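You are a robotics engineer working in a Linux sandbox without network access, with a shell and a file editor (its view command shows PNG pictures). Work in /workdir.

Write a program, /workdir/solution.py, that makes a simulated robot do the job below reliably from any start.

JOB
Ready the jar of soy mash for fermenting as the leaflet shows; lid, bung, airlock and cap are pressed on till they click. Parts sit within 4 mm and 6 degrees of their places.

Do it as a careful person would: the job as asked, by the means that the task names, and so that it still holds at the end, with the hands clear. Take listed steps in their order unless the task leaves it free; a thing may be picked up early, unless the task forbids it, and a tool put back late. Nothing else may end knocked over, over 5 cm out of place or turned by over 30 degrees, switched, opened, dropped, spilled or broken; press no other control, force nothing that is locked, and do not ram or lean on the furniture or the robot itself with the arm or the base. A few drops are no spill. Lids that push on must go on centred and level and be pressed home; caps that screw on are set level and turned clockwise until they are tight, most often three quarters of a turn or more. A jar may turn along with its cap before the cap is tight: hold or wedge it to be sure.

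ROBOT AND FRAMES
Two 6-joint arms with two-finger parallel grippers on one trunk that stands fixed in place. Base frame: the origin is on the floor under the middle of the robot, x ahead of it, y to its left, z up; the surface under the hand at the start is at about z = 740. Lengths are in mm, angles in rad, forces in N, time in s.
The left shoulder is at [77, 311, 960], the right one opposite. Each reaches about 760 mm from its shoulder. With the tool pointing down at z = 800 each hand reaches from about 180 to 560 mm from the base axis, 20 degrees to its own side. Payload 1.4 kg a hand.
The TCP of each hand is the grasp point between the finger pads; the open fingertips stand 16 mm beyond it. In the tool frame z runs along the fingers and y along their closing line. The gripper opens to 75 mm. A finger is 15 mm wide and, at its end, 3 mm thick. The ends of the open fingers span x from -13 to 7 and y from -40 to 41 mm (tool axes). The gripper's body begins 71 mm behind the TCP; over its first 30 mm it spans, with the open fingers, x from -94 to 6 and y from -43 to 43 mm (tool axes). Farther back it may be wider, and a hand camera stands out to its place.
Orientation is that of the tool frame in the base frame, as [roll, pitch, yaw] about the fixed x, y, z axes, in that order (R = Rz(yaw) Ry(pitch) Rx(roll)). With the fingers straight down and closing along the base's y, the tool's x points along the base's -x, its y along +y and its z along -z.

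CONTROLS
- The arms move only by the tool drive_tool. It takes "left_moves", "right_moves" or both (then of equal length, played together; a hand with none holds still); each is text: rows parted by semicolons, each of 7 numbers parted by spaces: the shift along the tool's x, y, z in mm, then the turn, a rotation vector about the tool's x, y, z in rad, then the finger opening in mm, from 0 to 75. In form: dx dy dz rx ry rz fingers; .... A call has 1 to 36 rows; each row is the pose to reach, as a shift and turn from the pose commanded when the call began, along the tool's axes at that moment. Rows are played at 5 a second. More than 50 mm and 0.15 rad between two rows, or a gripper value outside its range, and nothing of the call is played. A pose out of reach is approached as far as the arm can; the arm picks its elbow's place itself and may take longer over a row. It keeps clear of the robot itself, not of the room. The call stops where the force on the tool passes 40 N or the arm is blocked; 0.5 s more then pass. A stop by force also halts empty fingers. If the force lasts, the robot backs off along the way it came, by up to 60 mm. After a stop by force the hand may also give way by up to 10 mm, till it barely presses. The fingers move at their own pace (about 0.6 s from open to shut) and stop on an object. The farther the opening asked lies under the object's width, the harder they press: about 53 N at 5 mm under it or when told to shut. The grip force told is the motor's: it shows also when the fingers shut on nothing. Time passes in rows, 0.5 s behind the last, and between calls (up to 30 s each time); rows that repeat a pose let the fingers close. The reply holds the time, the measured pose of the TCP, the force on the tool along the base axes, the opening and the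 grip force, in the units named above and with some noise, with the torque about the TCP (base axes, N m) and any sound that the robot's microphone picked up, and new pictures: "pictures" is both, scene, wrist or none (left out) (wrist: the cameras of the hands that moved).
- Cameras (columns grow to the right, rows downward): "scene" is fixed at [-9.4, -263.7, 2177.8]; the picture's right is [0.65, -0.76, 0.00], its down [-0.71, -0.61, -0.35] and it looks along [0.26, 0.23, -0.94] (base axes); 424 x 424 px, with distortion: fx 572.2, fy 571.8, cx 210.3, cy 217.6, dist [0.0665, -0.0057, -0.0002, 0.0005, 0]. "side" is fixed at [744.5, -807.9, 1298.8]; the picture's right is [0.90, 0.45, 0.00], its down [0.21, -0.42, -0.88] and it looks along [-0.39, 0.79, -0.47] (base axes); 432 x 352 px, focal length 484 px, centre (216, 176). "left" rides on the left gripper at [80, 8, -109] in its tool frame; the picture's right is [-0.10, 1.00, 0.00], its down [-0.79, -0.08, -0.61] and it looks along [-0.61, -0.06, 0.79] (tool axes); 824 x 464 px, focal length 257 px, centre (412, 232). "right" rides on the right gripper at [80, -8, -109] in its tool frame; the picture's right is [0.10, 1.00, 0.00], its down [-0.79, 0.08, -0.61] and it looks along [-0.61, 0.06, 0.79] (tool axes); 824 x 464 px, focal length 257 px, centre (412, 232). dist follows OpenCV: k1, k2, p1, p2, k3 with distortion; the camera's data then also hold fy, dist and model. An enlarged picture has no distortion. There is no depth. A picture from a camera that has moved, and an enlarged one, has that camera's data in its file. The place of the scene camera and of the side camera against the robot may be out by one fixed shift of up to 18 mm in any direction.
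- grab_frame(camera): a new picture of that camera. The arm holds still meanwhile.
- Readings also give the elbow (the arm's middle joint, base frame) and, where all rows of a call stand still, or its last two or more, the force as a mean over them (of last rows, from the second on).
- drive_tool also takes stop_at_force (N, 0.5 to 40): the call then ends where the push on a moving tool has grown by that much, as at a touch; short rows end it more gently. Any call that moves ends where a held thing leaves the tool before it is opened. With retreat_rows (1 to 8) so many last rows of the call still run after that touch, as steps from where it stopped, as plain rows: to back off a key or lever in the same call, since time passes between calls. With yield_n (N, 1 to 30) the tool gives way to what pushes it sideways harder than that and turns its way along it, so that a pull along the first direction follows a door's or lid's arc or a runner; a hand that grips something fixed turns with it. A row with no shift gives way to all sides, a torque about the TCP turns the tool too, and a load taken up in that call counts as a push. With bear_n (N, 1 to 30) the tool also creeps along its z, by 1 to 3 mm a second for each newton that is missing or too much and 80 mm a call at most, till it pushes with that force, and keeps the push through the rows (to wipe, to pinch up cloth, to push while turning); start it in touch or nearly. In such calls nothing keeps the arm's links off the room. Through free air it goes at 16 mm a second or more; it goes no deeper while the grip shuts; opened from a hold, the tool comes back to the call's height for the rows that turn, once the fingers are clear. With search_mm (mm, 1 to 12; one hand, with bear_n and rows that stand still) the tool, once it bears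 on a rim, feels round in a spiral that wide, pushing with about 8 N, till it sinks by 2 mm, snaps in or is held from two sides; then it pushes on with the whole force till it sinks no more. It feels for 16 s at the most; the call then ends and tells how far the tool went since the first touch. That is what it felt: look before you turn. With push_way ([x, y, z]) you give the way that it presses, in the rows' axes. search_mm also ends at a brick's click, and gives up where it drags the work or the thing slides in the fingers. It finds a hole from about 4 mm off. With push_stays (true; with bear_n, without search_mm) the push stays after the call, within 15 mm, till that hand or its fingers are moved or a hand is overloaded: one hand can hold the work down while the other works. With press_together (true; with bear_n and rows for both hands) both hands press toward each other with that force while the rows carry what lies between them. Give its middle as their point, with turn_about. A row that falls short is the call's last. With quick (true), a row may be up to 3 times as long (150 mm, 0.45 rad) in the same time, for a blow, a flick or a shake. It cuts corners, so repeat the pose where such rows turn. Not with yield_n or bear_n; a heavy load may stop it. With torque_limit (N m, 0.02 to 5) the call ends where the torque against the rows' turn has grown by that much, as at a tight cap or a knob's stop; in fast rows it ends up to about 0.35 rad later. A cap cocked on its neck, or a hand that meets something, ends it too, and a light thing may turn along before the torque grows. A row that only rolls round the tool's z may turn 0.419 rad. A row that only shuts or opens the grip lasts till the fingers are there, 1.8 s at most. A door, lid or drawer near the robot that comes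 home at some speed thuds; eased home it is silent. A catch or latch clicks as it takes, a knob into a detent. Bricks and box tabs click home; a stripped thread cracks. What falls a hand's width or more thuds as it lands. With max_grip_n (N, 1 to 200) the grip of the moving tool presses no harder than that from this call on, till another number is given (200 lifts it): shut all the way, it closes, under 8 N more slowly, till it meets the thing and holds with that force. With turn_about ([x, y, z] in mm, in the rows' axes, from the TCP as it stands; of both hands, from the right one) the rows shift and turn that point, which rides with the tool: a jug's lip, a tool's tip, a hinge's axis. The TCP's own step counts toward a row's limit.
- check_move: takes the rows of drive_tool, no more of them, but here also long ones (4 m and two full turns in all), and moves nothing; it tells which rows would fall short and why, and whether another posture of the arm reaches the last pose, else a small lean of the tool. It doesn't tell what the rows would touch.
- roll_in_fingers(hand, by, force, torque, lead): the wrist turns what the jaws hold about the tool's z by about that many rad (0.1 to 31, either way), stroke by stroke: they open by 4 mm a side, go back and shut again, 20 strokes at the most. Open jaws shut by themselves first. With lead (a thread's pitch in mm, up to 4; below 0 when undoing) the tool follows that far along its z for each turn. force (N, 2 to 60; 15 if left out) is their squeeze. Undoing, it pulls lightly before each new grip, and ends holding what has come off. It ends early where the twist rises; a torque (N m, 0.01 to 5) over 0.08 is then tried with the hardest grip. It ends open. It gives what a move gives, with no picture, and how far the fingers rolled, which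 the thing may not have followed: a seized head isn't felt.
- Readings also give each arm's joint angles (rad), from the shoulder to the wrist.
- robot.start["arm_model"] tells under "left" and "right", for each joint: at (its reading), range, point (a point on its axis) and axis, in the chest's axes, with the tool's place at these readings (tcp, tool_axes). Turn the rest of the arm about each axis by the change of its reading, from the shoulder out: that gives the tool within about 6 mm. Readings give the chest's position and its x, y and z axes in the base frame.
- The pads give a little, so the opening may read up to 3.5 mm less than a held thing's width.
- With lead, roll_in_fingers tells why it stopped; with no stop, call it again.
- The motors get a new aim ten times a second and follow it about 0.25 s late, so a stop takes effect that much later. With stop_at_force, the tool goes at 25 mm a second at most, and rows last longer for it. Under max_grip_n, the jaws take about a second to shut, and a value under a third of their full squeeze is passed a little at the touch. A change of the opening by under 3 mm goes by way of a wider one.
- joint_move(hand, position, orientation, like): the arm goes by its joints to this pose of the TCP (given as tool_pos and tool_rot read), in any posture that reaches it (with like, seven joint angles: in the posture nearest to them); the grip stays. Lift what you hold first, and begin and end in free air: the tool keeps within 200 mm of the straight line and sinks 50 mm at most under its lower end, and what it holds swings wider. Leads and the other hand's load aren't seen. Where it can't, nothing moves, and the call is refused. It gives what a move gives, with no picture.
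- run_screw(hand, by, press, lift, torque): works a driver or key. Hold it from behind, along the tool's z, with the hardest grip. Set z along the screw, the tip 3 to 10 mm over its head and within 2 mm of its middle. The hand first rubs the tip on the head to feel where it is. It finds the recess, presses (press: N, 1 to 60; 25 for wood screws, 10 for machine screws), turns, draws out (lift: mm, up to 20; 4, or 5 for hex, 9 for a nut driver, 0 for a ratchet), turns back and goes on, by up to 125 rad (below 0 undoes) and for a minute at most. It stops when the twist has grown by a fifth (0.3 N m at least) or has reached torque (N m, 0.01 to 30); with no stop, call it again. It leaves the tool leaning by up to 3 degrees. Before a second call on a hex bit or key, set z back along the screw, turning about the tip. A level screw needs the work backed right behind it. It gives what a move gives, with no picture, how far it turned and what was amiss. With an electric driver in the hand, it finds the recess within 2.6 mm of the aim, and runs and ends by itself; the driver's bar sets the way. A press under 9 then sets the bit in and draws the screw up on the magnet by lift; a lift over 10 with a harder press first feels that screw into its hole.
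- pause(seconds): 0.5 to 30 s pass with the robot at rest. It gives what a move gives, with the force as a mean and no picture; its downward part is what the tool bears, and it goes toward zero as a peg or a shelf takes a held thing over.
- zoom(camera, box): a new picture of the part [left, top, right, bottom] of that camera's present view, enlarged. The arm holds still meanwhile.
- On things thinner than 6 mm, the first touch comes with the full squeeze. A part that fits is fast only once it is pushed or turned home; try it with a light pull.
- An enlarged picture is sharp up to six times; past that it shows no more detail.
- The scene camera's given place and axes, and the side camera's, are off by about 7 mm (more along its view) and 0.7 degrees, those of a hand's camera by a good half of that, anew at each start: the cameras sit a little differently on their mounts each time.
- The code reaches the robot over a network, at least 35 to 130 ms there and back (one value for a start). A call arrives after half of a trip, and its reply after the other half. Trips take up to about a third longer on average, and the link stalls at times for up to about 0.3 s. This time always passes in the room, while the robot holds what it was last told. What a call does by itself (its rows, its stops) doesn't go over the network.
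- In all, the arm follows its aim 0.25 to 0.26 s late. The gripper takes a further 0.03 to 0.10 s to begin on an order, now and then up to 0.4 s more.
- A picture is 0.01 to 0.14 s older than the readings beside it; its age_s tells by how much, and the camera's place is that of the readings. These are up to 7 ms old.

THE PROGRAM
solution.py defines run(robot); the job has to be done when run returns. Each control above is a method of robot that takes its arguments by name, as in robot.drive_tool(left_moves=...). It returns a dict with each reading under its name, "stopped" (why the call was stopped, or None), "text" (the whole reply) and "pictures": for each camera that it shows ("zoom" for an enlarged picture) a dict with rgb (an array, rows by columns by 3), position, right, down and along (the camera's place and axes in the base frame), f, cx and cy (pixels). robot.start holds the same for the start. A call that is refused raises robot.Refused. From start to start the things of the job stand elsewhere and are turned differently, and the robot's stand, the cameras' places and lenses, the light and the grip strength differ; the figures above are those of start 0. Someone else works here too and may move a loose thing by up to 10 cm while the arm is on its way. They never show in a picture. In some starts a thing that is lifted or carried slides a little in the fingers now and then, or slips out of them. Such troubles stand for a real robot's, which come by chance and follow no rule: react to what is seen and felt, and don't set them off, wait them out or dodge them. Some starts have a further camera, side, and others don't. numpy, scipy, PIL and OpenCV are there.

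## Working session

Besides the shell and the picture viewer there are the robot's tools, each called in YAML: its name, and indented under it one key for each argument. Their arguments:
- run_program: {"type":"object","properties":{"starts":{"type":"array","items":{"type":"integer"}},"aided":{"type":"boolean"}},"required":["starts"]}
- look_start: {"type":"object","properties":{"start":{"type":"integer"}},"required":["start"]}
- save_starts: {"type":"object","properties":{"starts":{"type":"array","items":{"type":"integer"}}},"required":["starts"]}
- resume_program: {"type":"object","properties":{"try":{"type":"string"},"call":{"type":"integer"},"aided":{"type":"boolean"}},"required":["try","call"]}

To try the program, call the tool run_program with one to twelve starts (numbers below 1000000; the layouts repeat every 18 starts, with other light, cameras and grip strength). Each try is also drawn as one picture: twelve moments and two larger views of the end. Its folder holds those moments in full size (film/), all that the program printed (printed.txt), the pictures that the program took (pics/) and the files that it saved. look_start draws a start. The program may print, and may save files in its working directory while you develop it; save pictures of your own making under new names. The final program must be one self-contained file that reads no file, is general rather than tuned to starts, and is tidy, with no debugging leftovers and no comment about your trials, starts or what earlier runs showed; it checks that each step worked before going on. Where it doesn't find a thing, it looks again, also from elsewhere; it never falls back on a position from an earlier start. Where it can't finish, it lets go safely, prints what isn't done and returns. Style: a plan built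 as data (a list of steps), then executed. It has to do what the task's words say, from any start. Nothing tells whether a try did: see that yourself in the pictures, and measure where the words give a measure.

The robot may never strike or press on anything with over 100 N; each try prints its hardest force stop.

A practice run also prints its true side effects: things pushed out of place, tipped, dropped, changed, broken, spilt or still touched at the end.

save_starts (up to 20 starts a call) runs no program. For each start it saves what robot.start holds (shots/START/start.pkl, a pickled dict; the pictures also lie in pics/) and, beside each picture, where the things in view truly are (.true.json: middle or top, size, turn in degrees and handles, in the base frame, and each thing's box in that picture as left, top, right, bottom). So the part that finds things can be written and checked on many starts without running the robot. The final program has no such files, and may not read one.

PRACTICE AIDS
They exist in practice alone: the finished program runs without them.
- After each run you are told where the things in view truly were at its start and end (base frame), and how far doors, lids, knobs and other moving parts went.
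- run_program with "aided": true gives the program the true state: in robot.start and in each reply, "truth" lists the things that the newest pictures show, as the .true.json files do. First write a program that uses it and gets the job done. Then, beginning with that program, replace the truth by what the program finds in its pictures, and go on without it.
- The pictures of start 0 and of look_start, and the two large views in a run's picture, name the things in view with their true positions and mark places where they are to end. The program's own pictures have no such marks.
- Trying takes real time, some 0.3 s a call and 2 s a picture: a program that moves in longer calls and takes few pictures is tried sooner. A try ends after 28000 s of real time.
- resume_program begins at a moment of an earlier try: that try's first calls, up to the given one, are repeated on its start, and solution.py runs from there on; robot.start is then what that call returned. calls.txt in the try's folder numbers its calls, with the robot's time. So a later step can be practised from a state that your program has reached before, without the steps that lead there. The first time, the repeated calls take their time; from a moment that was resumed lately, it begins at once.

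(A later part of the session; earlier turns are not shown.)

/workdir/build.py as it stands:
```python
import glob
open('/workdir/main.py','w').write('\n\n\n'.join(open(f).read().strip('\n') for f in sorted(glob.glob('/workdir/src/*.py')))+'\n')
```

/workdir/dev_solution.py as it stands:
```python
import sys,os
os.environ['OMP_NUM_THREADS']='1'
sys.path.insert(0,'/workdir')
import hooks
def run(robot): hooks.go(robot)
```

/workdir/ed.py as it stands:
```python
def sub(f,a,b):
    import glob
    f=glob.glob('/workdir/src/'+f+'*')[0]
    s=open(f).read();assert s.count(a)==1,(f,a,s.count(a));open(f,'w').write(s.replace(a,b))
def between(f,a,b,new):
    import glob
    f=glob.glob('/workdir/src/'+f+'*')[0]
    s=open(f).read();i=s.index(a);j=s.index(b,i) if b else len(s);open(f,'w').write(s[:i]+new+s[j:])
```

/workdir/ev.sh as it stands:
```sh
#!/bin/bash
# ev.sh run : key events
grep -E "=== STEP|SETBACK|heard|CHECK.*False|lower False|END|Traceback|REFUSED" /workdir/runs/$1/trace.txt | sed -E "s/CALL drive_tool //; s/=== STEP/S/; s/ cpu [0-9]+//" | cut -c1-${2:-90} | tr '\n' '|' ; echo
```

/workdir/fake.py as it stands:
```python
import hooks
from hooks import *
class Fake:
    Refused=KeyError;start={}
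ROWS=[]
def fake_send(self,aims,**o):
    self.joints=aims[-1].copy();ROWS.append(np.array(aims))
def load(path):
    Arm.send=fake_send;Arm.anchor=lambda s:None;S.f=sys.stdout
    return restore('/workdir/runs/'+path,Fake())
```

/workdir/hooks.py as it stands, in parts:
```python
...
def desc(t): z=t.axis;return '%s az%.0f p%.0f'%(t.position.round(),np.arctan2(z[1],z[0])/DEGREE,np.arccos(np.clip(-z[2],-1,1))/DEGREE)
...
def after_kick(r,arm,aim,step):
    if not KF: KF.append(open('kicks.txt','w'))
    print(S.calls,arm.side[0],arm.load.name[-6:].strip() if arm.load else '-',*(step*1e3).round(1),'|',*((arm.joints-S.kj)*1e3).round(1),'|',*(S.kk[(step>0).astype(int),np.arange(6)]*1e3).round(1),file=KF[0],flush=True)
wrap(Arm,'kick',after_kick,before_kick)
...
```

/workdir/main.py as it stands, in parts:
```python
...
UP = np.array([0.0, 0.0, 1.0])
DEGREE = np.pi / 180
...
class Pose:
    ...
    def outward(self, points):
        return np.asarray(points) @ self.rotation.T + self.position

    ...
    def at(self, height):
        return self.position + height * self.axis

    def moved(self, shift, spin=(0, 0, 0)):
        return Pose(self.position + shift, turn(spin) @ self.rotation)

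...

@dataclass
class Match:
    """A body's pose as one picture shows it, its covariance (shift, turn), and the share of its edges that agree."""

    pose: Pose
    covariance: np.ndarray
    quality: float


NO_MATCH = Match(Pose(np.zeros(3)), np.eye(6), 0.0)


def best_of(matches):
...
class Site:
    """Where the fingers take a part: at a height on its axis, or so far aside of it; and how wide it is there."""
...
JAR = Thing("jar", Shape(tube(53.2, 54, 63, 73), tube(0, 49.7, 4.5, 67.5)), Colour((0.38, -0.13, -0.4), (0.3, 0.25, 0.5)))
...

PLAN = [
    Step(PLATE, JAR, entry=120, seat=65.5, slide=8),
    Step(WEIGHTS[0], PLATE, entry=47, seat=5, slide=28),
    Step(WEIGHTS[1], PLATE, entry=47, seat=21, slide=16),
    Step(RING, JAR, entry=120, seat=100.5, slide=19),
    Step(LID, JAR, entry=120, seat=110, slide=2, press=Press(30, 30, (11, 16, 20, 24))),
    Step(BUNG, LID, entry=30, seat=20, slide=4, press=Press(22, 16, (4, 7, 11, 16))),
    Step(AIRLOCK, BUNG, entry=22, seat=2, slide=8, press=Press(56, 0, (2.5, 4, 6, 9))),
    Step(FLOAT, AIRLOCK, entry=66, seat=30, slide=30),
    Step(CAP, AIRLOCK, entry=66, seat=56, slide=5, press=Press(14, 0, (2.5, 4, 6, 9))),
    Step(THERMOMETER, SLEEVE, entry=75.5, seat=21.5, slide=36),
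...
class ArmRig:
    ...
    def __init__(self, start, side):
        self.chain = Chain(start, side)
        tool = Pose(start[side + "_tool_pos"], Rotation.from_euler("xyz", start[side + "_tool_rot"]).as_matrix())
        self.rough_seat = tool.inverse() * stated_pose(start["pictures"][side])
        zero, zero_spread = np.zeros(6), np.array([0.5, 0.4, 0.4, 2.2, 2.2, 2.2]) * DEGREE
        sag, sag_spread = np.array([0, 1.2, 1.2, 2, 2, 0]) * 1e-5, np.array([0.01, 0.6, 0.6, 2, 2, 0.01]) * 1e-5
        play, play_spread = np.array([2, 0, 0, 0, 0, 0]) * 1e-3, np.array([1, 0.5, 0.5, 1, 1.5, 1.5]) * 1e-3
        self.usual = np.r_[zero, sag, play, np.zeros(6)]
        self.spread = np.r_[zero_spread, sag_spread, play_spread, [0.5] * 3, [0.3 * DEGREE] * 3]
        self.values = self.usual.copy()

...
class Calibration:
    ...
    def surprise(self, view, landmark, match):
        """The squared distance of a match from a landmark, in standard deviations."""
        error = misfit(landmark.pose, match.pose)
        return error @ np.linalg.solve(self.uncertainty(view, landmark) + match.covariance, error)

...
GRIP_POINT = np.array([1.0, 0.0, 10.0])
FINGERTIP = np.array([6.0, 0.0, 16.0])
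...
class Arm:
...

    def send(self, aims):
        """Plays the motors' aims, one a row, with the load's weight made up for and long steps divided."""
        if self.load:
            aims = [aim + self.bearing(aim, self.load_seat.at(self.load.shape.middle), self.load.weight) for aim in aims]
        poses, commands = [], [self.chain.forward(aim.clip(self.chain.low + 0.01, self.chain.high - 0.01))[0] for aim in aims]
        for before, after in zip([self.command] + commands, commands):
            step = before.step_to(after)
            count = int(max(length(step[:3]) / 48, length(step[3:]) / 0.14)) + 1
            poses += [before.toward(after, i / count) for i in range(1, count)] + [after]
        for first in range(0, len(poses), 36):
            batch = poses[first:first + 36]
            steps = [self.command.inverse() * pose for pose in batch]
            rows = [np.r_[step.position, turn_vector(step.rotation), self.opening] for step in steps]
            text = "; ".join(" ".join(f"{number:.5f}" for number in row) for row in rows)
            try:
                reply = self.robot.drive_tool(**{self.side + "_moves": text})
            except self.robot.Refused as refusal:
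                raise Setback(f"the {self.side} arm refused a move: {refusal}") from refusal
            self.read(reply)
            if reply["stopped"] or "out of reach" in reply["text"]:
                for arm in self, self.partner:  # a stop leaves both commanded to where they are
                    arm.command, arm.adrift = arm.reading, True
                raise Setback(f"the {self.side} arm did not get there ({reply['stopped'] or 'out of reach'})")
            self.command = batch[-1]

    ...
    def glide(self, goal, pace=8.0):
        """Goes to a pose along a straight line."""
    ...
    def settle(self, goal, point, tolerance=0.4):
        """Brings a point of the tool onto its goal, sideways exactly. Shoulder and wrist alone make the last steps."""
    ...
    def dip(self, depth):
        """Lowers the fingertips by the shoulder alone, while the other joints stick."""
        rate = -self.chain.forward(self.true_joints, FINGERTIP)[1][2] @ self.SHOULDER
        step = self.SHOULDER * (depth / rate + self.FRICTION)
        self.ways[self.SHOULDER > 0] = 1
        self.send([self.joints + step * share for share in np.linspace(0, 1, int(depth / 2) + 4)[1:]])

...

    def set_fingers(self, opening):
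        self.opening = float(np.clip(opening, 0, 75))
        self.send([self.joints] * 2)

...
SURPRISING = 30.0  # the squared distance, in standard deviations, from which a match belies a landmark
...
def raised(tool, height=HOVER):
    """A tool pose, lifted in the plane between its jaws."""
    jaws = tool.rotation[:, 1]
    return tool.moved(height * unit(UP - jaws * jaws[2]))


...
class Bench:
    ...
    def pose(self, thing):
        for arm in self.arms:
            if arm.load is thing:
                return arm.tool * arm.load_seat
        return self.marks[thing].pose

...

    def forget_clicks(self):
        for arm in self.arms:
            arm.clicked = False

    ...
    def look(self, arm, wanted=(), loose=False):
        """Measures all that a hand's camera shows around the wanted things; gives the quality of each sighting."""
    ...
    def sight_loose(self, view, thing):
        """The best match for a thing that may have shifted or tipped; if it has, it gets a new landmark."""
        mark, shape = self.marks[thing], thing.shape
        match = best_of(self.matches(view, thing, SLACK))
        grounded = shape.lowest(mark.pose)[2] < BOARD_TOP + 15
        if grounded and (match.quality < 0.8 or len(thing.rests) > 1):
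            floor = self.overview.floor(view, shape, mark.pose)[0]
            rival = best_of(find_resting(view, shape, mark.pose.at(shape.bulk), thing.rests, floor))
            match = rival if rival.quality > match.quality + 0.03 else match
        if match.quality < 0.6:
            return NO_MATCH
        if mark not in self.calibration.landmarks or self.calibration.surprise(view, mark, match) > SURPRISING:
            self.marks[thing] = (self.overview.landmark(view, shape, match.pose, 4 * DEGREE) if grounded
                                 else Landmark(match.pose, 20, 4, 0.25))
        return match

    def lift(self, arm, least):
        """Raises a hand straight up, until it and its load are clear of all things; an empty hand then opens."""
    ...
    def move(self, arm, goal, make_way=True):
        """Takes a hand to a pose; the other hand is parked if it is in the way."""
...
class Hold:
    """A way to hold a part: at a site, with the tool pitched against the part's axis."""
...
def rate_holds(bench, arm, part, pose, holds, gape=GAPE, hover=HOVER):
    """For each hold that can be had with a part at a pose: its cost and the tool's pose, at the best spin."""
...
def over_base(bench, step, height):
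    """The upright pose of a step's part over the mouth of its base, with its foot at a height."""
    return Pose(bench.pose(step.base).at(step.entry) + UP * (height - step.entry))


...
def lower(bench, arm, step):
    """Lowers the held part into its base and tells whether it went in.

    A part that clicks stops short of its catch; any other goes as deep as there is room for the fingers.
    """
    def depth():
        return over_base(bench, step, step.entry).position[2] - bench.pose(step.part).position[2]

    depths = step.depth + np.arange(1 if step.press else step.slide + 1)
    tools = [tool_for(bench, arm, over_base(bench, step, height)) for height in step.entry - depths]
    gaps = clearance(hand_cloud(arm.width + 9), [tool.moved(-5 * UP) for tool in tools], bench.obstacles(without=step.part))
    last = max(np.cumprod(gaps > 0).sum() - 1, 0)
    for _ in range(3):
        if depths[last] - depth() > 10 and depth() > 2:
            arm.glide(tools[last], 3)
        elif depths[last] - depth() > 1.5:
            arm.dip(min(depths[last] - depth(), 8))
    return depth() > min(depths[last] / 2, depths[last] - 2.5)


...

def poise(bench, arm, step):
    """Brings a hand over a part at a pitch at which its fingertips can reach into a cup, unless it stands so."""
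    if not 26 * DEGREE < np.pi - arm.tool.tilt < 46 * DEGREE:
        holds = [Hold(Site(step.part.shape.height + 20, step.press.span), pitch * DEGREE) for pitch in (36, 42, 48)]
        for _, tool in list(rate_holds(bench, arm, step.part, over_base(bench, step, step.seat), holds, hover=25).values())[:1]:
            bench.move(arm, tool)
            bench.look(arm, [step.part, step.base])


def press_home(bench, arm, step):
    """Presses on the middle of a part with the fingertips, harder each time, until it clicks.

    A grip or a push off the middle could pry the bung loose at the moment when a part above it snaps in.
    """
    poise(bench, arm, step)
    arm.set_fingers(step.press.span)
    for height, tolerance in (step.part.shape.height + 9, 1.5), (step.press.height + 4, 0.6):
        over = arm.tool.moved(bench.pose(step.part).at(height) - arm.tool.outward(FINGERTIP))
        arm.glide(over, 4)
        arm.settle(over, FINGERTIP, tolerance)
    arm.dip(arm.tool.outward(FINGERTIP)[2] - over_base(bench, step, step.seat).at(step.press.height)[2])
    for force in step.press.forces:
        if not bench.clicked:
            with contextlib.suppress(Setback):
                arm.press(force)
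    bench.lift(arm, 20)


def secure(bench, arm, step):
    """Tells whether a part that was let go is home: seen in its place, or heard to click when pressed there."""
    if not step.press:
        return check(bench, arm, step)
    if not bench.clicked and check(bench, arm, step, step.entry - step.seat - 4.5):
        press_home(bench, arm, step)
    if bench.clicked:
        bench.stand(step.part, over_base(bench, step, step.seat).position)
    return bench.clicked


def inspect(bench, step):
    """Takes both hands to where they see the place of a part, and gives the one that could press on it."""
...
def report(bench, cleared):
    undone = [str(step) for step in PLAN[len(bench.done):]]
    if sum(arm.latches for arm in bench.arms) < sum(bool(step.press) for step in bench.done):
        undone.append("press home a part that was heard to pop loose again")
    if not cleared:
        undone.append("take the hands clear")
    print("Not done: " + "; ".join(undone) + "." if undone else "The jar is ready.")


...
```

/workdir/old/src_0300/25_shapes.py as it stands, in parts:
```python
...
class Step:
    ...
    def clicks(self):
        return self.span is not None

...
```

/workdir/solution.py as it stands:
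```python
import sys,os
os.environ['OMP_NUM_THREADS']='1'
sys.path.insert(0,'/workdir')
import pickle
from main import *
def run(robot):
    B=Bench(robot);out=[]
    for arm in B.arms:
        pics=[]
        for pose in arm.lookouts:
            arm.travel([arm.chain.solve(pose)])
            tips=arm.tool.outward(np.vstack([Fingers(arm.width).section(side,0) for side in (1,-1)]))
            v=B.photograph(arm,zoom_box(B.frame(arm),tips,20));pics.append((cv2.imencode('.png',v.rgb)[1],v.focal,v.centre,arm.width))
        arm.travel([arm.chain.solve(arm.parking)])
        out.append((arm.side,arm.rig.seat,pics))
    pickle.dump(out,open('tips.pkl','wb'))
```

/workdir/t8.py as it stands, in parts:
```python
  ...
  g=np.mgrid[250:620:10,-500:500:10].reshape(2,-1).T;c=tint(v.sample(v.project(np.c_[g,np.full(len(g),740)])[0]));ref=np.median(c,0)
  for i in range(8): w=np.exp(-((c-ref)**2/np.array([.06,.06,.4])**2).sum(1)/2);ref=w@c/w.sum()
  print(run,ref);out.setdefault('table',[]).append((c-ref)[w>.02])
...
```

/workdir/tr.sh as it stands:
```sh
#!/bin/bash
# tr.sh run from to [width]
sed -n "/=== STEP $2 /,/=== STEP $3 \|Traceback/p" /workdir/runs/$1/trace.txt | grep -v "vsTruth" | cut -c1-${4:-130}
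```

```bash
cd /workdir && cp -r src old/src_1330 && cat > /tmp/e1.py <<'E'
from ed import *
between('25','@dataclass\nclass Press:','@dataclass\nclass Step:','''@dataclass
class Press:
    """How a part is pressed till it clicks: at which height on it, with the fingers how far apart, and the forces to try."""

    height: float
    span: float
    forces: tuple
    pitches: tuple = (36, 42, 48)  # of the tool, in degrees, the best first
    pinched: bool = False  # between the pads, not under the fingertips


''')
sub('25','PLAN = [','LEVEL = (85, 78, 70, 60, 50)  # a level tool presses with the least push to the side\nPLAN = [')
sub('25','press=Press(56, 0, (2.5, 4, 6, 9))','press=Press(25, 48, (3.5, 4.5, 6), LEVEL, pinched=True)')
sub('25','press=Press(14, 0, (2.5, 4, 6, 9))','press=Press(14, 0, (2.5, 4, 6, 9), LEVEL)')
sub('30','[0.5] * 3, [0.3 * DEGREE] * 3]','[0.35] * 3, [0.3 * DEGREE] * 3]')
sub('50','def send(self, aims):','def send(self, aims, **options):')
sub('50','self.robot.drive_tool(**{self.side + "_moves": text})','self.robot.drive_tool(**{self.side + "_moves": text}, **options)')
between('50','    def set_fingers(self, opening):',None,'''    def set_fingers(self, opening, rows=2, **options):
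        self.opening = float(np.clip(opening, 0, 75))
        self.send([self.joints] * rows, **options)

    def grips(self, site):
        """Shuts the fingers with full force and tells whether they have something as wide as a site between them."""
        self.set_fingers(0, max_grip_n=200)
        return max(site.width - 5, 0.8) < self.width < site.width + 2
''')
sub('60','''    def forget_clicks(self):''','''    def latched(self, steps):
        """Whether all the catches of some steps were heard to take, and none to pop loose since."""
        return sum(arm.latches for arm in self.arms) >= sum(bool(step.press) for step in steps)

    def forget_clicks(self):''')
between('60','''        if match.quality < 0.6:
            return NO_MATCH''','''            self.marks[thing] = (self.overview''','''        shifted = mark not in self.calibration.landmarks or self.calibration.surprise(view, mark, match) > SURPRISING
        if match.quality < (0.6 if shifted else 0.5):
            return NO_MATCH
        if shifted:
''')
between('80','def poise(','def secure(','''def poise(bench, arm, step):
    """Brings a hand over a part, at a pitch at which it can press on it, unless it stands so."""
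    press, seated = step.press, over_base(bench, step, step.seat)
    if abs(180 - arm.tool.tilt / DEGREE - press.pitches[0]) > 10:
        holds = [Hold(Site(press.height + 10, press.span), pitch * DEGREE) for pitch in press.pitches]
        hover = step.part.shape.height - press.height + 15
        for _, tool in list(rate_holds(bench, arm, step.part, seated, holds, 0, hover).values())[:1]:
            bench.move(arm, raised(tool, hover))
            bench.look(arm, [step.part, step.base])


def touch(bench, arm, step):
    """Sets the fingertips on the middle of a part."""
    arm.set_fingers(step.press.span)
    for height, tolerance in (step.press.height + 9, 1.5), (step.press.height + 4, 1.0):
        over = arm.tool.moved(bench.pose(step.part).at(height) - arm.tool.outward(FINGERTIP))
        arm.glide(over, 4)
        arm.settle(over, FINGERTIP, tolerance)
    arm.dip(arm.tool.outward(FINGERTIP)[2] - over_base(bench, step, step.seat).at(step.press.height)[2])


def pinch(bench, arm, step, force):
    """Takes a part so lightly that the pads slip under little more than a force."""
    around = arm.tool.moved(bench.pose(step.part).at(step.press.height) - arm.tool.outward(GRIP_POINT))
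    arm.glide(around, 5)
    arm.settle(around, GRIP_POINT, 0.8)
    arm.set_fingers(step.press.span)
    arm.set_fingers(0, 8, max_grip_n=force / 2)


def press_home(bench, arm, step):
    """Presses a part straight down, harder each time, until it clicks.

    A firm grip or a push off the middle could pry the bung loose at the moment when a part above it snaps in.
    """
    poise(bench, arm, step)
    if not step.press.pinched:
        touch(bench, arm, step)
    for force in step.press.forces:
        if bench.latched([*bench.done, step]):
            break
        if step.press.pinched:
            pinch(bench, arm, step, force)
        with contextlib.suppress(Setback):
            arm.press(force)
        if step.press.pinched:
            arm.set_fingers(step.press.span)
    bench.lift(arm, 20)


''')
sub('80','tool.moved(-5 * UP)','tool.moved(-7 * UP)')
sub('90','if sum(arm.latches for arm in bench.arms) < sum(bool(step.press) for step in bench.done):','if not bench.latched(bench.done):')
sub('90','range(6)','range(8)')
E
PYTHONPATH=/workdir python3 /tmp/e1.py && python3 build.py && sed -i 's/lambda r,arm,o,\*\*k:say(.fingers/lambda r,arm,o,*a,**k:say('"'"'fingers/' hooks.py && grep -n "set_fingers" hooks.py
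cat > t37.py <<'E'
from fake import *
import glob
for ck in sorted(glob.glob('runs/04[57]_*/ck7.pkl')+glob.glob('runs/037_*/ck7.pkl')):
    try: B=load(ck[5:])
    except Exception as e: print(ck,e);continue
    out=[]
    for step in PLAN[6],PLAN[8]:
      for arm in B.arms:
        press, seated = step.press, over_base(B, step, step.seat)
        holds = [Hold(Site(press.height + 10, press.span), pitch * DEGREE) for pitch in press.pitches]
        hover = step.part.shape.height - press.height + 15
        R=rate_holds(B, arm, step.part, seated, holds, 0, hover)
        c,t=list(R.values())[0] if R else (0,None)
        out.append('%s c%.1f %s'%(arm.side[0],c,desc(t).split(']')[1] if t else None))
    print(ck[5:17],B.pose(JAR).position[:2],out)
E
python3 t37.py
```

```text
73:wrap(Arm,'set_fingers',lambda r,arm,o,*a,**k:say('fingers %.0f -> %.1f'%(o,arm.width),'tool',arm.tool.position,'F',arm.force))
037_start181 [524.  -33.1] ['l c0.9  az-36 p85', 'r c0.5  az36 p85', 'l c0.9  az-36 p85', 'r c0.5  az36 p85']
037_start183 [554.8  72.3] ['l c0.5  az-24 p85', 'r c1.3  az36 p85', 'l c0.5  az-24 p85', 'r c1.4  az36 p85']
037_start186 [512.5  14.5] ['l c0.6  az-36 p85', 'r c0.7  az36 p85', 'l c0.6  az-36 p85', 'r c0.8  az36 p85']
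037_start188 [ 521.3 -123.6] ['l c2.3  az-48 p85', 'r c0.7  az24 p85', 'l c2.4  az-48 p85', 'r c0.6  az24 p85']
037_start190 [523.7  19. ] ['l c0.5  az-36 p85', 'r c0.7  az36 p85', 'l c0.6  az-36 p85', 'r c0.8  az36 p85']
037_start194 [529.2  71.6] ['l c0.6  az-24 p85', 'r c1.4  az48 p85', 'l c0.5  az-24 p85', 'r c1.4  az48 p85']
045_start181 [524.  -33.9] ['l c0.9  az-36 p85', 'r c0.5  az36 p85', 'l c0.9  az-36 p85', 'r c0.5  az36 p85']
045_start182 [511.9  60.8] ['l c0.6  az-24 p85', 'r c1.2  az48 p85', 'l c0.6  az-24 p85', 'r c1.3  az48 p85']
045_start183 [554.8  73.3] ['l c0.5  az-24 p85', 'r c1.3  az36 p85', 'l c0.5  az-24 p85', 'r c1.4  az36 p85']
045_start186 [513.6  14.8] ['l c0.6  az-36 p85', 'r c0.7  az36 p85', 'l c0.6  az-36 p85', 'r c0.8  az36 p85']
045_start190 [524.9  18.1] ['l c0.6  az-36 p85', 'r c0.7  az36 p85', 'l c0.6  az-36 p85', 'r c0.8  az36 p85']
045_start192 [492.3  26.1] ['l c0.6  az-36 p85', 'r c0.9  az36 p85', 'l c0.6  az-36 p85', 'r c0.9  az36 p85']
047_start180 [496.6   4.3] ['l c0.7  az-36 p85', 'r c0.7  az36 p85', 'l c0.7  az-36 p85', 'r c0.7  az36 p85']
047_start184 [541.8 -40.6] ['l c0.9  az-36 p85', 'r c0.5  az24 p85', 'l c1.0  az-36 p85', 'r c0.5  az24 p85']
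047_start185 [508.7 -14.3] ['l c0.7  az-36 p85', 'r c0.6  az36 p85', 'l c0.7  az-36 p85', 'r c0.6  az36 p85']
047_start187 [525.2  13.8] ['l c0.6  az-36 p85', 'r c0.7  az36 p85', 'l c0.6  az-36 p85', 'r c0.7  az36 p85']
047_start189 [562.2  45.8] ['l c0.5  az-24 p85', 'r c1.0  az36 p85', 'l c0.5  az-24 p85', 'r c1.0  az36 p85']
047_start191 [572.4  43.4] ['l c0.4  az-24 p85', 'r c0.9  az36 p85', 'l c0.5  az-24 p85', 'r c1.0  az36 p85']
```

```bash
cd /workdir && cp dev_solution.py solution.py
```

```text
(no output)
```

run_program:
  starts: [193,195,196,197,199,208]
  aided: true

```text
start 193: the program ran to its end; ended at 850 s after 470 calls; force stops 0; side effects: none; picture: runs/057_start193/film.png
truly, at the start (base frame, mm): mash jar middle [542.0, 51.0, 800.0], turned -96.0 degrees; pressing plate middle [664.0, 376.0, 769.0], turned 113.0 degrees; stoneware weight middle [473.0, 385.0, 758.0], turned -90.0 degrees; stoneware weight middle [473.0, 295.0, 758.0], turned -90.0 degrees; sealing ring middle [568.0, 215.0, 754.0], turned -90.0 degrees; airlock float middle [497.0, -293.0, 764.0], turned -107.0 degrees; dial thermometer middle [457.0, -289.0, 784.0], turned 135.0 degrees; jar lid middle [553.0, -110.0, 765.0], turned -158.0 degrees; bored bung middle [566.0, -369.0, 751.0], turned -92.0 degrees; airlock middle [610.0, -318.0, 773.0], turned 112.0 degrees; airlock cap middle [435.0, -131.0, 757.0], turned -173.0 degrees; weight board middle [533.0, 290.0, 745.0], turned -90.0 degrees; airlock board middle [501.0, -202.0, 765.0], turned -92.0 degrees
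truly, at the end (base frame, mm): mash jar middle [542.0, 51.0, 800.0], turned -96.0 degrees; pressing plate middle [540.0, 69.0, 829.0], turned 84.0 degrees; stoneware weight middle [539.0, 69.0, 819.0], turned -123.0 degrees; stoneware weight middle [539.0, 69.0, 835.0], turned -107.0 degrees; sealing ring middle [544.0, 67.0, 844.0], turned -118.0 degrees; airlock float middle [544.0, 67.0, 915.0], turned -63.0 degrees; dial thermometer middle [535.0, -12.0, 794.0], turned -78.0 degrees; jar lid middle [544.0, 67.0, 864.0], turned -138.0 degrees; bored bung middle [544.0, 67.0, 880.0], turned -38.0 degrees; airlock middle [544.0, 67.0, 904.0], turned 137.0 degrees; airlock cap middle [544.0, 67.0, 935.0], turned -158.0 degrees; weight board middle [533.0, 290.0, 745.0], turned -90.0 degrees; airlock board middle [501.0, -202.0, 765.0], turned -92.0 degrees
The jar is ready.

start 195: the program ran to its end; ended at 888 s after 472 calls; force stops 0; side effects: none; picture: runs/057_start195/film.png
truly, at the start (base frame, mm): mash jar middle [542.0, -9.0, 800.0], turned -100.0 degrees; pressing plate middle [613.0, 309.0, 769.0], turned 119.0 degrees; stoneware weight middle [423.0, 335.0, 758.0], turned -90.0 degrees; stoneware weight middle [423.0, 245.0, 758.0], turned -90.0 degrees; sealing ring middle [518.0, 165.0, 754.0], turned -90.0 degrees; airlock float middle [579.0, -422.0, 754.0], turned 174.0 degrees; dial thermometer middle [245.0, -195.0, 774.0], turned -128.0 degrees; jar lid middle [628.0, -306.0, 761.0], turned 94.0 degrees; bored bung middle [534.0, -424.0, 751.0], turned -96.0 degrees; airlock middle [337.0, -357.0, 773.0], turned -31.0 degrees; airlock cap middle [559.0, -134.0, 757.0], turned -95.0 degrees; airlock board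 middle [499.0, -245.0, 765.0], turned -90.0 degrees; weight board middle [483.0, 240.0, 745.0], turned -90.0 degrees
truly, at the end (base frame, mm): mash jar middle [542.0, -9.0, 800.0], turned -100.0 degrees; pressing plate middle [544.0, 6.0, 829.0], turned 79.0 degrees; stoneware weight middle [543.0, 6.0, 819.0], turned -134.0 degrees; stoneware weight middle [543.0, 7.0, 835.0], turned -132.0 degrees; sealing ring middle [544.0, 7.0, 844.0], turned -99.0 degrees; airlock float middle [545.0, 7.0, 916.0], turned -135.0 degrees; dial thermometer middle [531.0, -71.0, 794.0], turned -32.0 degrees; jar lid middle [545.0, 7.0, 865.0], turned 131.0 degrees; bored bung middle [545.0, 7.0, 881.0], turned -46.0 degrees; airlock middle [545.0, 7.0, 905.0], turned 54.0 degrees; airlock cap middle [545.0, 7.0, 936.0], turned -77.0 degrees; airlock board middle [499.0, -245.0, 765.0], turned -90.0 degrees; weight board middle [483.0, 240.0, 745.0], turned -90.0 degrees
The jar is ready.

start 196: the program ran to its end; ended at 753 s after 430 calls; force stops 0; side effects: none; picture: runs/057_start196/film.png
truly, at the start (base frame, mm): mash jar middle [541.0, 41.0, 800.0], turned -62.0 degrees; pressing plate middle [642.0, 390.0, 771.0], turned -174.0 degrees; stoneware weight middle [473.0, 385.0, 758.0], turned -90.0 degrees; stoneware weight middle [473.0, 295.0, 758.0], turned -90.0 degrees; sealing ring middle [568.0, 215.0, 754.0], turned -90.0 degrees; airlock float middle [442.0, -263.0, 754.0], turned -46.0 degrees; dial thermometer middle [478.0, -189.0, 766.0], turned 41.0 degrees; jar lid middle [579.0, -128.0, 765.0], turned -85.0 degrees; bored bung middle [526.0, -370.0, 751.0], turned 80.0 degrees; airlock middle [389.0, -130.0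, 773.0], turned -98.0 degrees; airlock cap middle [664.0, -266.0, 752.0], turned 112.0 degrees; weight board middle [533.0, 290.0, 745.0], turned -90.0 degrees
truly, at the end (base frame, mm): mash jar middle [541.0, 41.0, 800.0], turned -62.0 degrees; pressing plate middle [535.0, 55.0, 829.0], turned 159.0 degrees; stoneware weight middle [536.0, 54.0, 819.0], turned -140.0 degrees; stoneware weight middle [535.0, 55.0, 835.0], turned -116.0 degrees; sealing ring middle [533.0, 56.0, 844.0], turned -128.0 degrees; airlock float middle [533.0, 56.0, 915.0], turned -17.0 degrees; dial thermometer middle [570.0, -14.0, 794.0], turned 161.0 degrees; jar lid middle [533.0, 56.0, 864.0], turned -66.0 degrees; bored bung middle [533.0, 56.0, 880.0], turned 173.0 degrees; airlock middle [533.0, 56.0, 904.0], turned -85.0 degrees; airlock cap middle [533.0, 56.0, 935.0], turned 149.0 degrees; weight board middle [533.0, 290.0, 745.0], turned -90.0 degrees; airlock board middle [547.0, -211.0, 765.0], turned -85.0 degrees
The jar is ready.

start 197: the program ran to its end; ended at 783 s after 425 calls; force stops 0; side effects: none; picture: runs/057_start197/film.png
truly, at the start (base frame, mm): mash jar middle [509.0, 50.0, 800.0], turned -98.0 degrees; pressing plate middle [620.0, 399.0, 763.0], turned -76.0 degrees; stoneware weight middle [423.0, 385.0, 758.0], turned -90.0 degrees; stoneware weight middle [423.0, 295.0, 758.0], turned -90.0 degrees; sealing ring middle [518.0, 215.0, 754.0], turned -90.0 degrees; airlock float middle [337.0, -194.0, 754.0], turned 86.0 degrees; dial thermometer middle [547.0, -272.0, 766.0], turned -108.0 degrees; jar lid middle [526.0, -116.0, 765.0], turned 38.0 degrees; bored bung middle [347.0, -315.0, 751.0],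 turned 135.0 degrees; airlock middle [554.0, -405.0, 773.0], turned 107.0 degrees; airlock cap middle [451.0, -321.0, 757.0], turned -138.0 degrees; weight board middle [483.0, 290.0, 745.0], turned -90.0 degrees; airlock board middle [483.0, -210.0, 765.0], turned -90.0 degrees
truly, at the end (base frame, mm): mash jar middle [509.0, 50.0, 800.0], turned -98.0 degrees; pressing plate middle [513.0, 65.0, 829.0], turned -110.0 degrees; stoneware weight middle [512.0, 65.0, 835.0], turned -138.0 degrees; stoneware weight middle [514.0, 65.0, 819.0], turned -126.0 degrees; sealing ring middle [511.0, 66.0, 844.0], turned -107.0 degrees; airlock float middle [511.0, 67.0, 915.0], turned 77.0 degrees; dial thermometer middle [501.0, -12.0, 794.0], turned 139.0 degrees; jar lid middle [512.0, 66.0, 864.0], turned 58.0 degrees; bored bung middle [512.0, 66.0, 880.0], turned -165.0 degrees; airlock middle [512.0, 66.0, 904.0], turned 155.0 degrees; airlock cap middle [512.0, 66.0, 935.0], turned -93.0 degrees; weight board middle [483.0, 290.0, 745.0], turned -90.0 degrees; airlock board middle [483.0, -209.0, 765.0], turned -90.0 degrees
The jar is ready.

start 199: the program ran to its end; ended at 964 s after 498 calls; force stops 0; side effects: none; picture: runs/057_start199/film.png
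truly, at the start (base frame, mm): mash jar middle [538.0, -53.0, 800.0], turned -87.0 degrees; pressing plate middle [646.0, 280.0, 771.0], turned -76.0 degrees; stoneware weight middle [473.0, 285.0, 758.0], turned -90.0 degrees; stoneware weight middle [473.0, 195.0, 758.0], turned -90.0 degrees; sealing ring middle [568.0, 115.0, 754.0], turned -90.0 degrees; airlock float middle [563.0, -472.0, 754.0], turned -78.0 degrees; dial thermometer middle [294.0, -205.0, 774.0], turned -134.0 degrees; jar lid middle [567.0, -228.0, 765.0], turned -89.0 degrees; bored bung middle [452.0, -266.0, 761.0], turned 169.0 degrees; airlock middle [442.0, -358.0, 783.0], turned -1.0 degrees; airlock cap middle [649.0, -425.0, 747.0], turned -134.0 degrees; weight board middle [533.0, 190.0, 745.0], turned -90.0 degrees; airlock board middle [530.0, -308.0, 765.0], turned -89.0 degrees
truly, at the end (base frame, mm): mash jar middle [538.0, -52.0, 800.0], turned -87.0 degrees; pressing plate middle [537.0, -35.0, 829.0], turned -114.0 degrees; stoneware weight middle [536.0, -35.0, 819.0], turned -120.0 degrees; stoneware weight middle [537.0, -35.0, 835.0], turned -119.0 degrees; sealing ring middle [538.0, -36.0, 844.0], turned -100.0 degrees; airlock float middle [537.0, -36.0, 915.0], turned -12.0 degrees; dial thermometer middle [541.0, -116.0, 794.0], turned -51.0 degrees; jar lid middle [538.0, -36.0, 864.0], turned -65.0 degrees; bored bung middle [538.0, -36.0, 880.0], turned -159.0 degrees; airlock middle [538.0, -36.0, 904.0], turned 35.0 degrees; airlock cap middle [538.0, -36.0, 935.0], turned -92.0 degrees; airlock board middle [530.0, -308.0, 765.0], turned -89.0 degrees; weight board middle [533.0, 190.0, 745.0], turned -90.0 degrees
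Setback: the airlock is not where it was.
The jar is ready.

start 208: the program ran to its end; ended at 904 s after 461 calls; force stops 0; side effects: none; picture: runs/057_start208/film.png
truly, at the start (base frame, mm): mash jar middle [519.0, 40.0, 800.0], turned 64.0 degrees; pressing plate middle [611.0, 422.0, 769.0], turned 101.0 degrees; stoneware weight middle [423.0, 385.0, 758.0], turned -90.0 degrees; stoneware weight middle [423.0, 295.0, 758.0], turned -90.0 degrees; sealing ring middle [518.0, 215.0, 754.0], turned -90.0 degrees; airlock float middle [397.0, -361.0, 754.0], turned 150.0 degrees; dial thermometer middle [231.0, -136.0, 774.0], turned -81.0 degrees; jar lid middle [503.0, -126.0, 765.0], turned -87.0 degrees; bored bung middle [383.0, -116.0, 761.0], turned -173.0 degrees; airlock middle [461.0, -325.0, 783.0], turned -82.0 degrees; airlock cap middle [372.0, -287.0, 755.0], turned -20.0 degrees; airlock board middle [469.0, -207.0, 765.0], turned -87.0 degrees; weight board middle [483.0, 290.0, 745.0], turned -90.0 degrees
truly, at the end (base frame, mm): mash jar middle [519.0, 40.0, 800.0], turned 64.0 degrees; pressing plate middle [512.0, 27.0, 829.0], turned 60.0 degrees; stoneware weight middle [513.0, 27.0, 819.0], turned -129.0 degrees; stoneware weight middle [512.0, 28.0, 835.0], turned -96.0 degrees; sealing ring middle [512.0, 25.0, 844.0], turned -110.0 degrees; airlock float middle [511.0, 25.0, 915.0], turned -157.0 degrees; dial thermometer middle [546.0, 97.0, 794.0], turned -79.0 degrees; jar lid middle [512.0, 26.0, 864.0], turned -77.0 degrees; bored bung middle [512.0, 26.0, 880.0], turned -167.0 degrees; airlock middle [512.0, 26.0, 904.0], turned -41.0 degrees; airlock cap middle [512.0, 26.0, 935.0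], turned 37.0 degrees; weight board middle [483.0, 290.0, 745.0], turned -90.0 degrees; airlock board middle [469.0, -207.0, 765.0], turned -87.0 degrees
The jar is ready.
```

```bash
cd /workdir; for r in runs/057_*; do echo $r; ./ev.sh ${r#runs/} 60; done; for r in runs/057_*; do echo $r;  ./tr.sh ${r#runs/} 6 9 100 | grep -E "press |heard"; done
```

```text
runs/057_start193
[38 51] S 0 pressing plate real 41|[67 106] S 1 first weight real 82|[113 176] S 2 second weight real 135|[146 237] S 3 sealing ring real 181|[177 285] S 4 lid real 219|[216 361] None ['heard: snap']|[218 365] S 5 bung real 280|[253 424] lower False vs seat [-1.  -0.8  7.1 -0.9  0.6] F [|[273 447] lower False vs seat [-2.2 -0.6  7.8 -1.1  1. ] F [|[292 472] None ['heard: snap']|[294 474] S 6 airlock real 381|[340 560] None ['heard: snap']|[343 566] S 7 float real 451|[381 629] S 8 cap real 505|[418 705] None ['heard: snap']|[420 708] S 9 thermometer real 567|[470 850] END real 683|
runs/057_start195
[37 61] S 0 pressing plate real 50|[62 111] S 1 first weight real 87|[97 172] S 2 second weight real 134|[130 232] S 3 sealing ring real 179|[165 288] S 4 lid real 227|[202 368] None ['heard: snap']|[204 371] S 5 bung real 287|[272 473] None ['heard: snap']|[274 476] S 6 airlock real 370|[319 564] None ['heard: snap']|[322 570] S 7 float real 442|[360 632] S 8 cap real 495|[411 721] None ['heard: snap']|[413 724] S 9 thermometer real 572|[472 888] END real 706|
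runs/057_start196
[38 51] S 0 pressing plate real 48|[78 118] S 1 first weight real 100|[109 171] S 2 second weight real 139|[151 234] S 3 sealing ring real 187|[193 296] S 4 lid real 237|[236 375] None ['heard: snap']|[238 378] S 5 bung real 304|[282 452] None ['heard: snap']|[284 455] S 6 airlock real 368|[328 539] None ['heard: snap']|[331 544] S 7 float real 440|[357 593] S 8 cap real 479|[395 667] None ['heard: snap']|[397 670] S 9 thermometer real 548|[430 753] END real 614|
runs/057_start197
[36 49] S 0 pressing plate real 39|[62 97] S 1 first weight real 74|[88 144] S 2 second weight real 107|[118 195] S 3 sealing ring real 143|[149 243] S 4 lid real 183|[184 304] lower False vs seat [ 0.6  0.3  8.5 -0.4  0.2] F [|[194 316] lower False vs seat [-0.2  0.   7.  -0.6  0.4] F [|[218 349] None ['heard: snap']|[220 352] S 5 bung real 277|[260 426] None ['heard: snap']|[262 428] S 6 airlock real 333|[300 504] None ['heard: snap']|[303 509] S 7 float real 397|[335 565] S 8 cap real 442|[377 646] None ['heard: snap']|[379 649] S 9 thermometer real 504|[425 783] END real 615|
runs/057_start199
[36 53] S 0 pressing plate real 48|[64 106] S 1 first weight real 88|[110 183] S 2 second weight real 149|[154 251] S 3 sealing ring real 202|[179 297] S 4 lid real 239|[215 369] None ['heard: snap']|[217 372] S 5 bung real 302|[257 441] None ['heard: snap']|[259 444] S 6 airlock real 364|[262 454] SETBACK the airlock is not where it was|[278 470] S 6 airlock real 389|[342 626] None ['heard: snap']|[345 631] S 7 float real 516|[387 701] S 8 cap real 576|[442 800] None ['heard: snap']|[444 803] S 9 thermometer real 664|[498 964] END real 796|
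runs/057_start208
[36 57] S 0 pressing plate real 49|[71 118] S 1 first weight real 97|[101 175] S 2 second weight real 137|[134 230] S 3 sealing ring real 180|[158 274] S 4 lid real 214|[196 347] None ['heard: snap']|[198 351] S 5 bung real 279|[245 429] None ['heard: snap']|[247 432] S 6 airlock real 346|[312 543] None ['heard: snap']|[315 548] S 7 float real 440|[350 610] S 8 cap real 490|[406 743] None ['heard: snap']|[408 746] S 9 thermometer real 607|[461 904] END real 727|
runs/057_start193
[340 560] CALL drive_tool None ['heard: snap']
[340 560] press 3.5 moved [-0.4  0.2 -1.5] F [-2.3 -0.9 -0.5] clicked True
[418 705] CALL drive_tool None ['heard: snap']
[418 705] press 2.5 moved [0.2 0.5 0.3] F [0.4 0.2 0.7] clicked True
runs/057_start195
[319 564] CALL drive_tool None ['heard: snap']
[319 564] press 3.5 moved [ 0.2 -0.4 -1. ] F [ 1.1 -0.4  0.1] clicked True
[411 721] CALL drive_tool None ['heard: snap']
[411 721] press 2.5 moved [0.  0.2 1. ] F [ 0.1 -0.3  0.6] clicked True
runs/057_start196
[328 539] CALL drive_tool None ['heard: snap']
[328 539] press 3.5 moved [-0.5  0.2 -1.3] F [0.6 1.  1.8] clicked True
[395 667] CALL drive_tool None ['heard: snap']
[395 667] press 2.5 moved [0.2 0.2 0.6] F [ 0.4  0.  -0.7] clicked True
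runs/057_start197
[300 504] CALL drive_tool None ['heard: snap']
[300 504] press 3.5 moved [ 0.   0.1 -1. ] F [0.8 1.1 0.2] clicked True
[377 646] CALL drive_tool None ['heard: snap']
[377 646] press 2.5 moved [ 0.4 -0.1  0.4] F [0.8 0.5 1.4] clicked True
runs/057_start199
[342 626] CALL drive_tool None ['heard: snap']
[342 626] press 3.5 moved [ 0.3 -0.  -0.8] F [ 0.   1.4 -0.1] clicked True
[442 800] CALL drive_tool None ['heard: snap']
[442 800] press 2.5 moved [-0.   0.8  1.1] F [-0.3 -0.4 -0.6] clicked True
runs/057_start208
[312 543] CALL drive_tool None ['heard: snap']
[312 543] press 3.5 moved [ 0.1 -0.5 -1.2] F [ 0.7  0.7 -1.2] clicked True
[406 743] CALL drive_tool None ['heard: snap']
[406 743] press 2.5 moved [0.4 0.4 1.9] F [ 0.2  0.6 -1.6] clicked True
```

View /workdir/runs/057_start195/film.png

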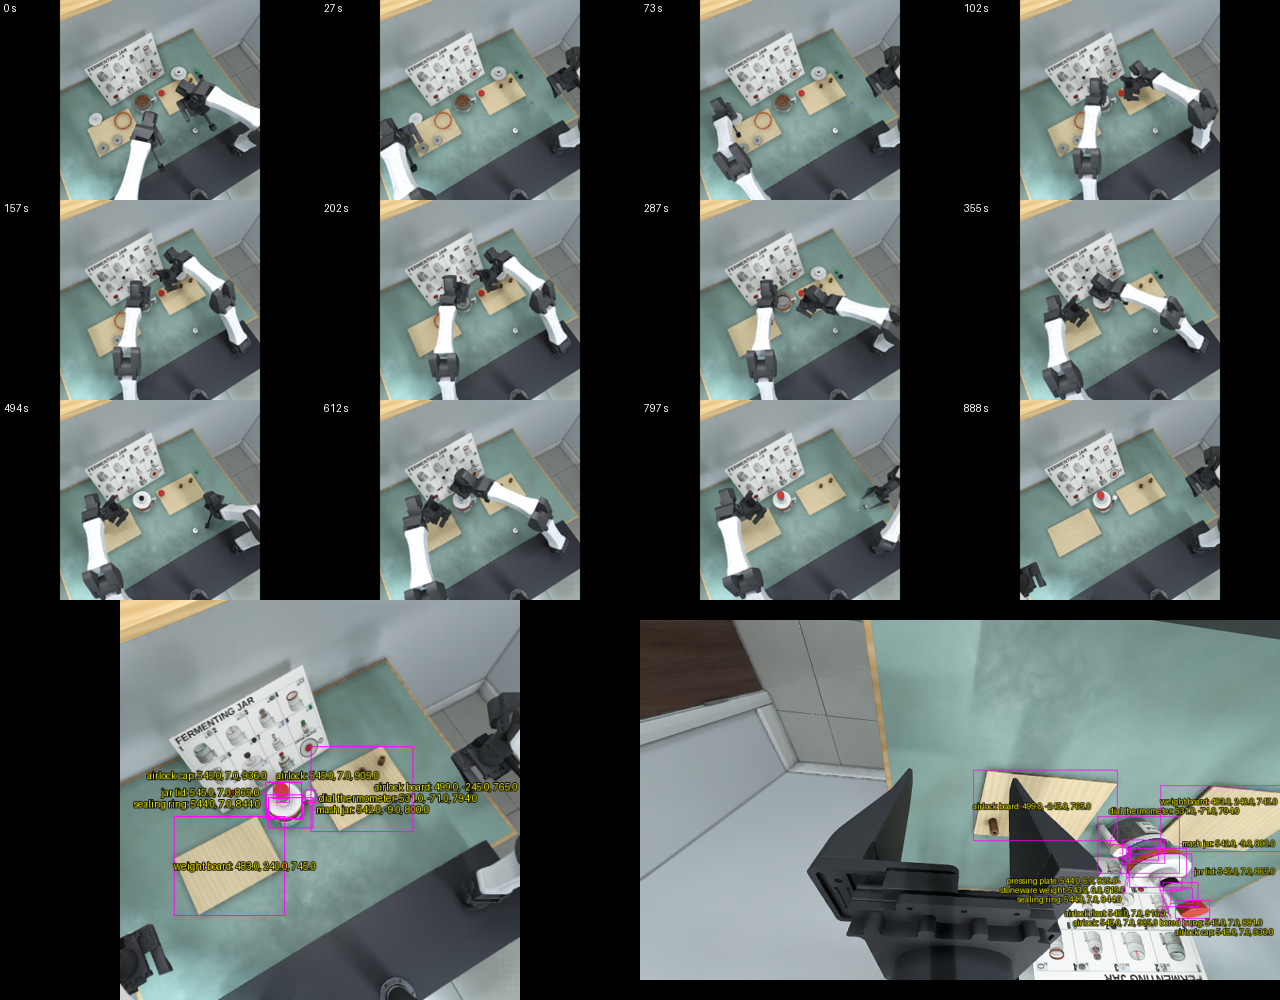

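```bash
cd /workdir && nproc && free -g | head -2 && df -h . | tail -1 && cp main.py solution.py
```

```text
2
               total        used        free      shared  buff/cache   available
Mem:               3           0           3           0           0           3
/dev/vda        252G  6.0G   76G   8% /
```

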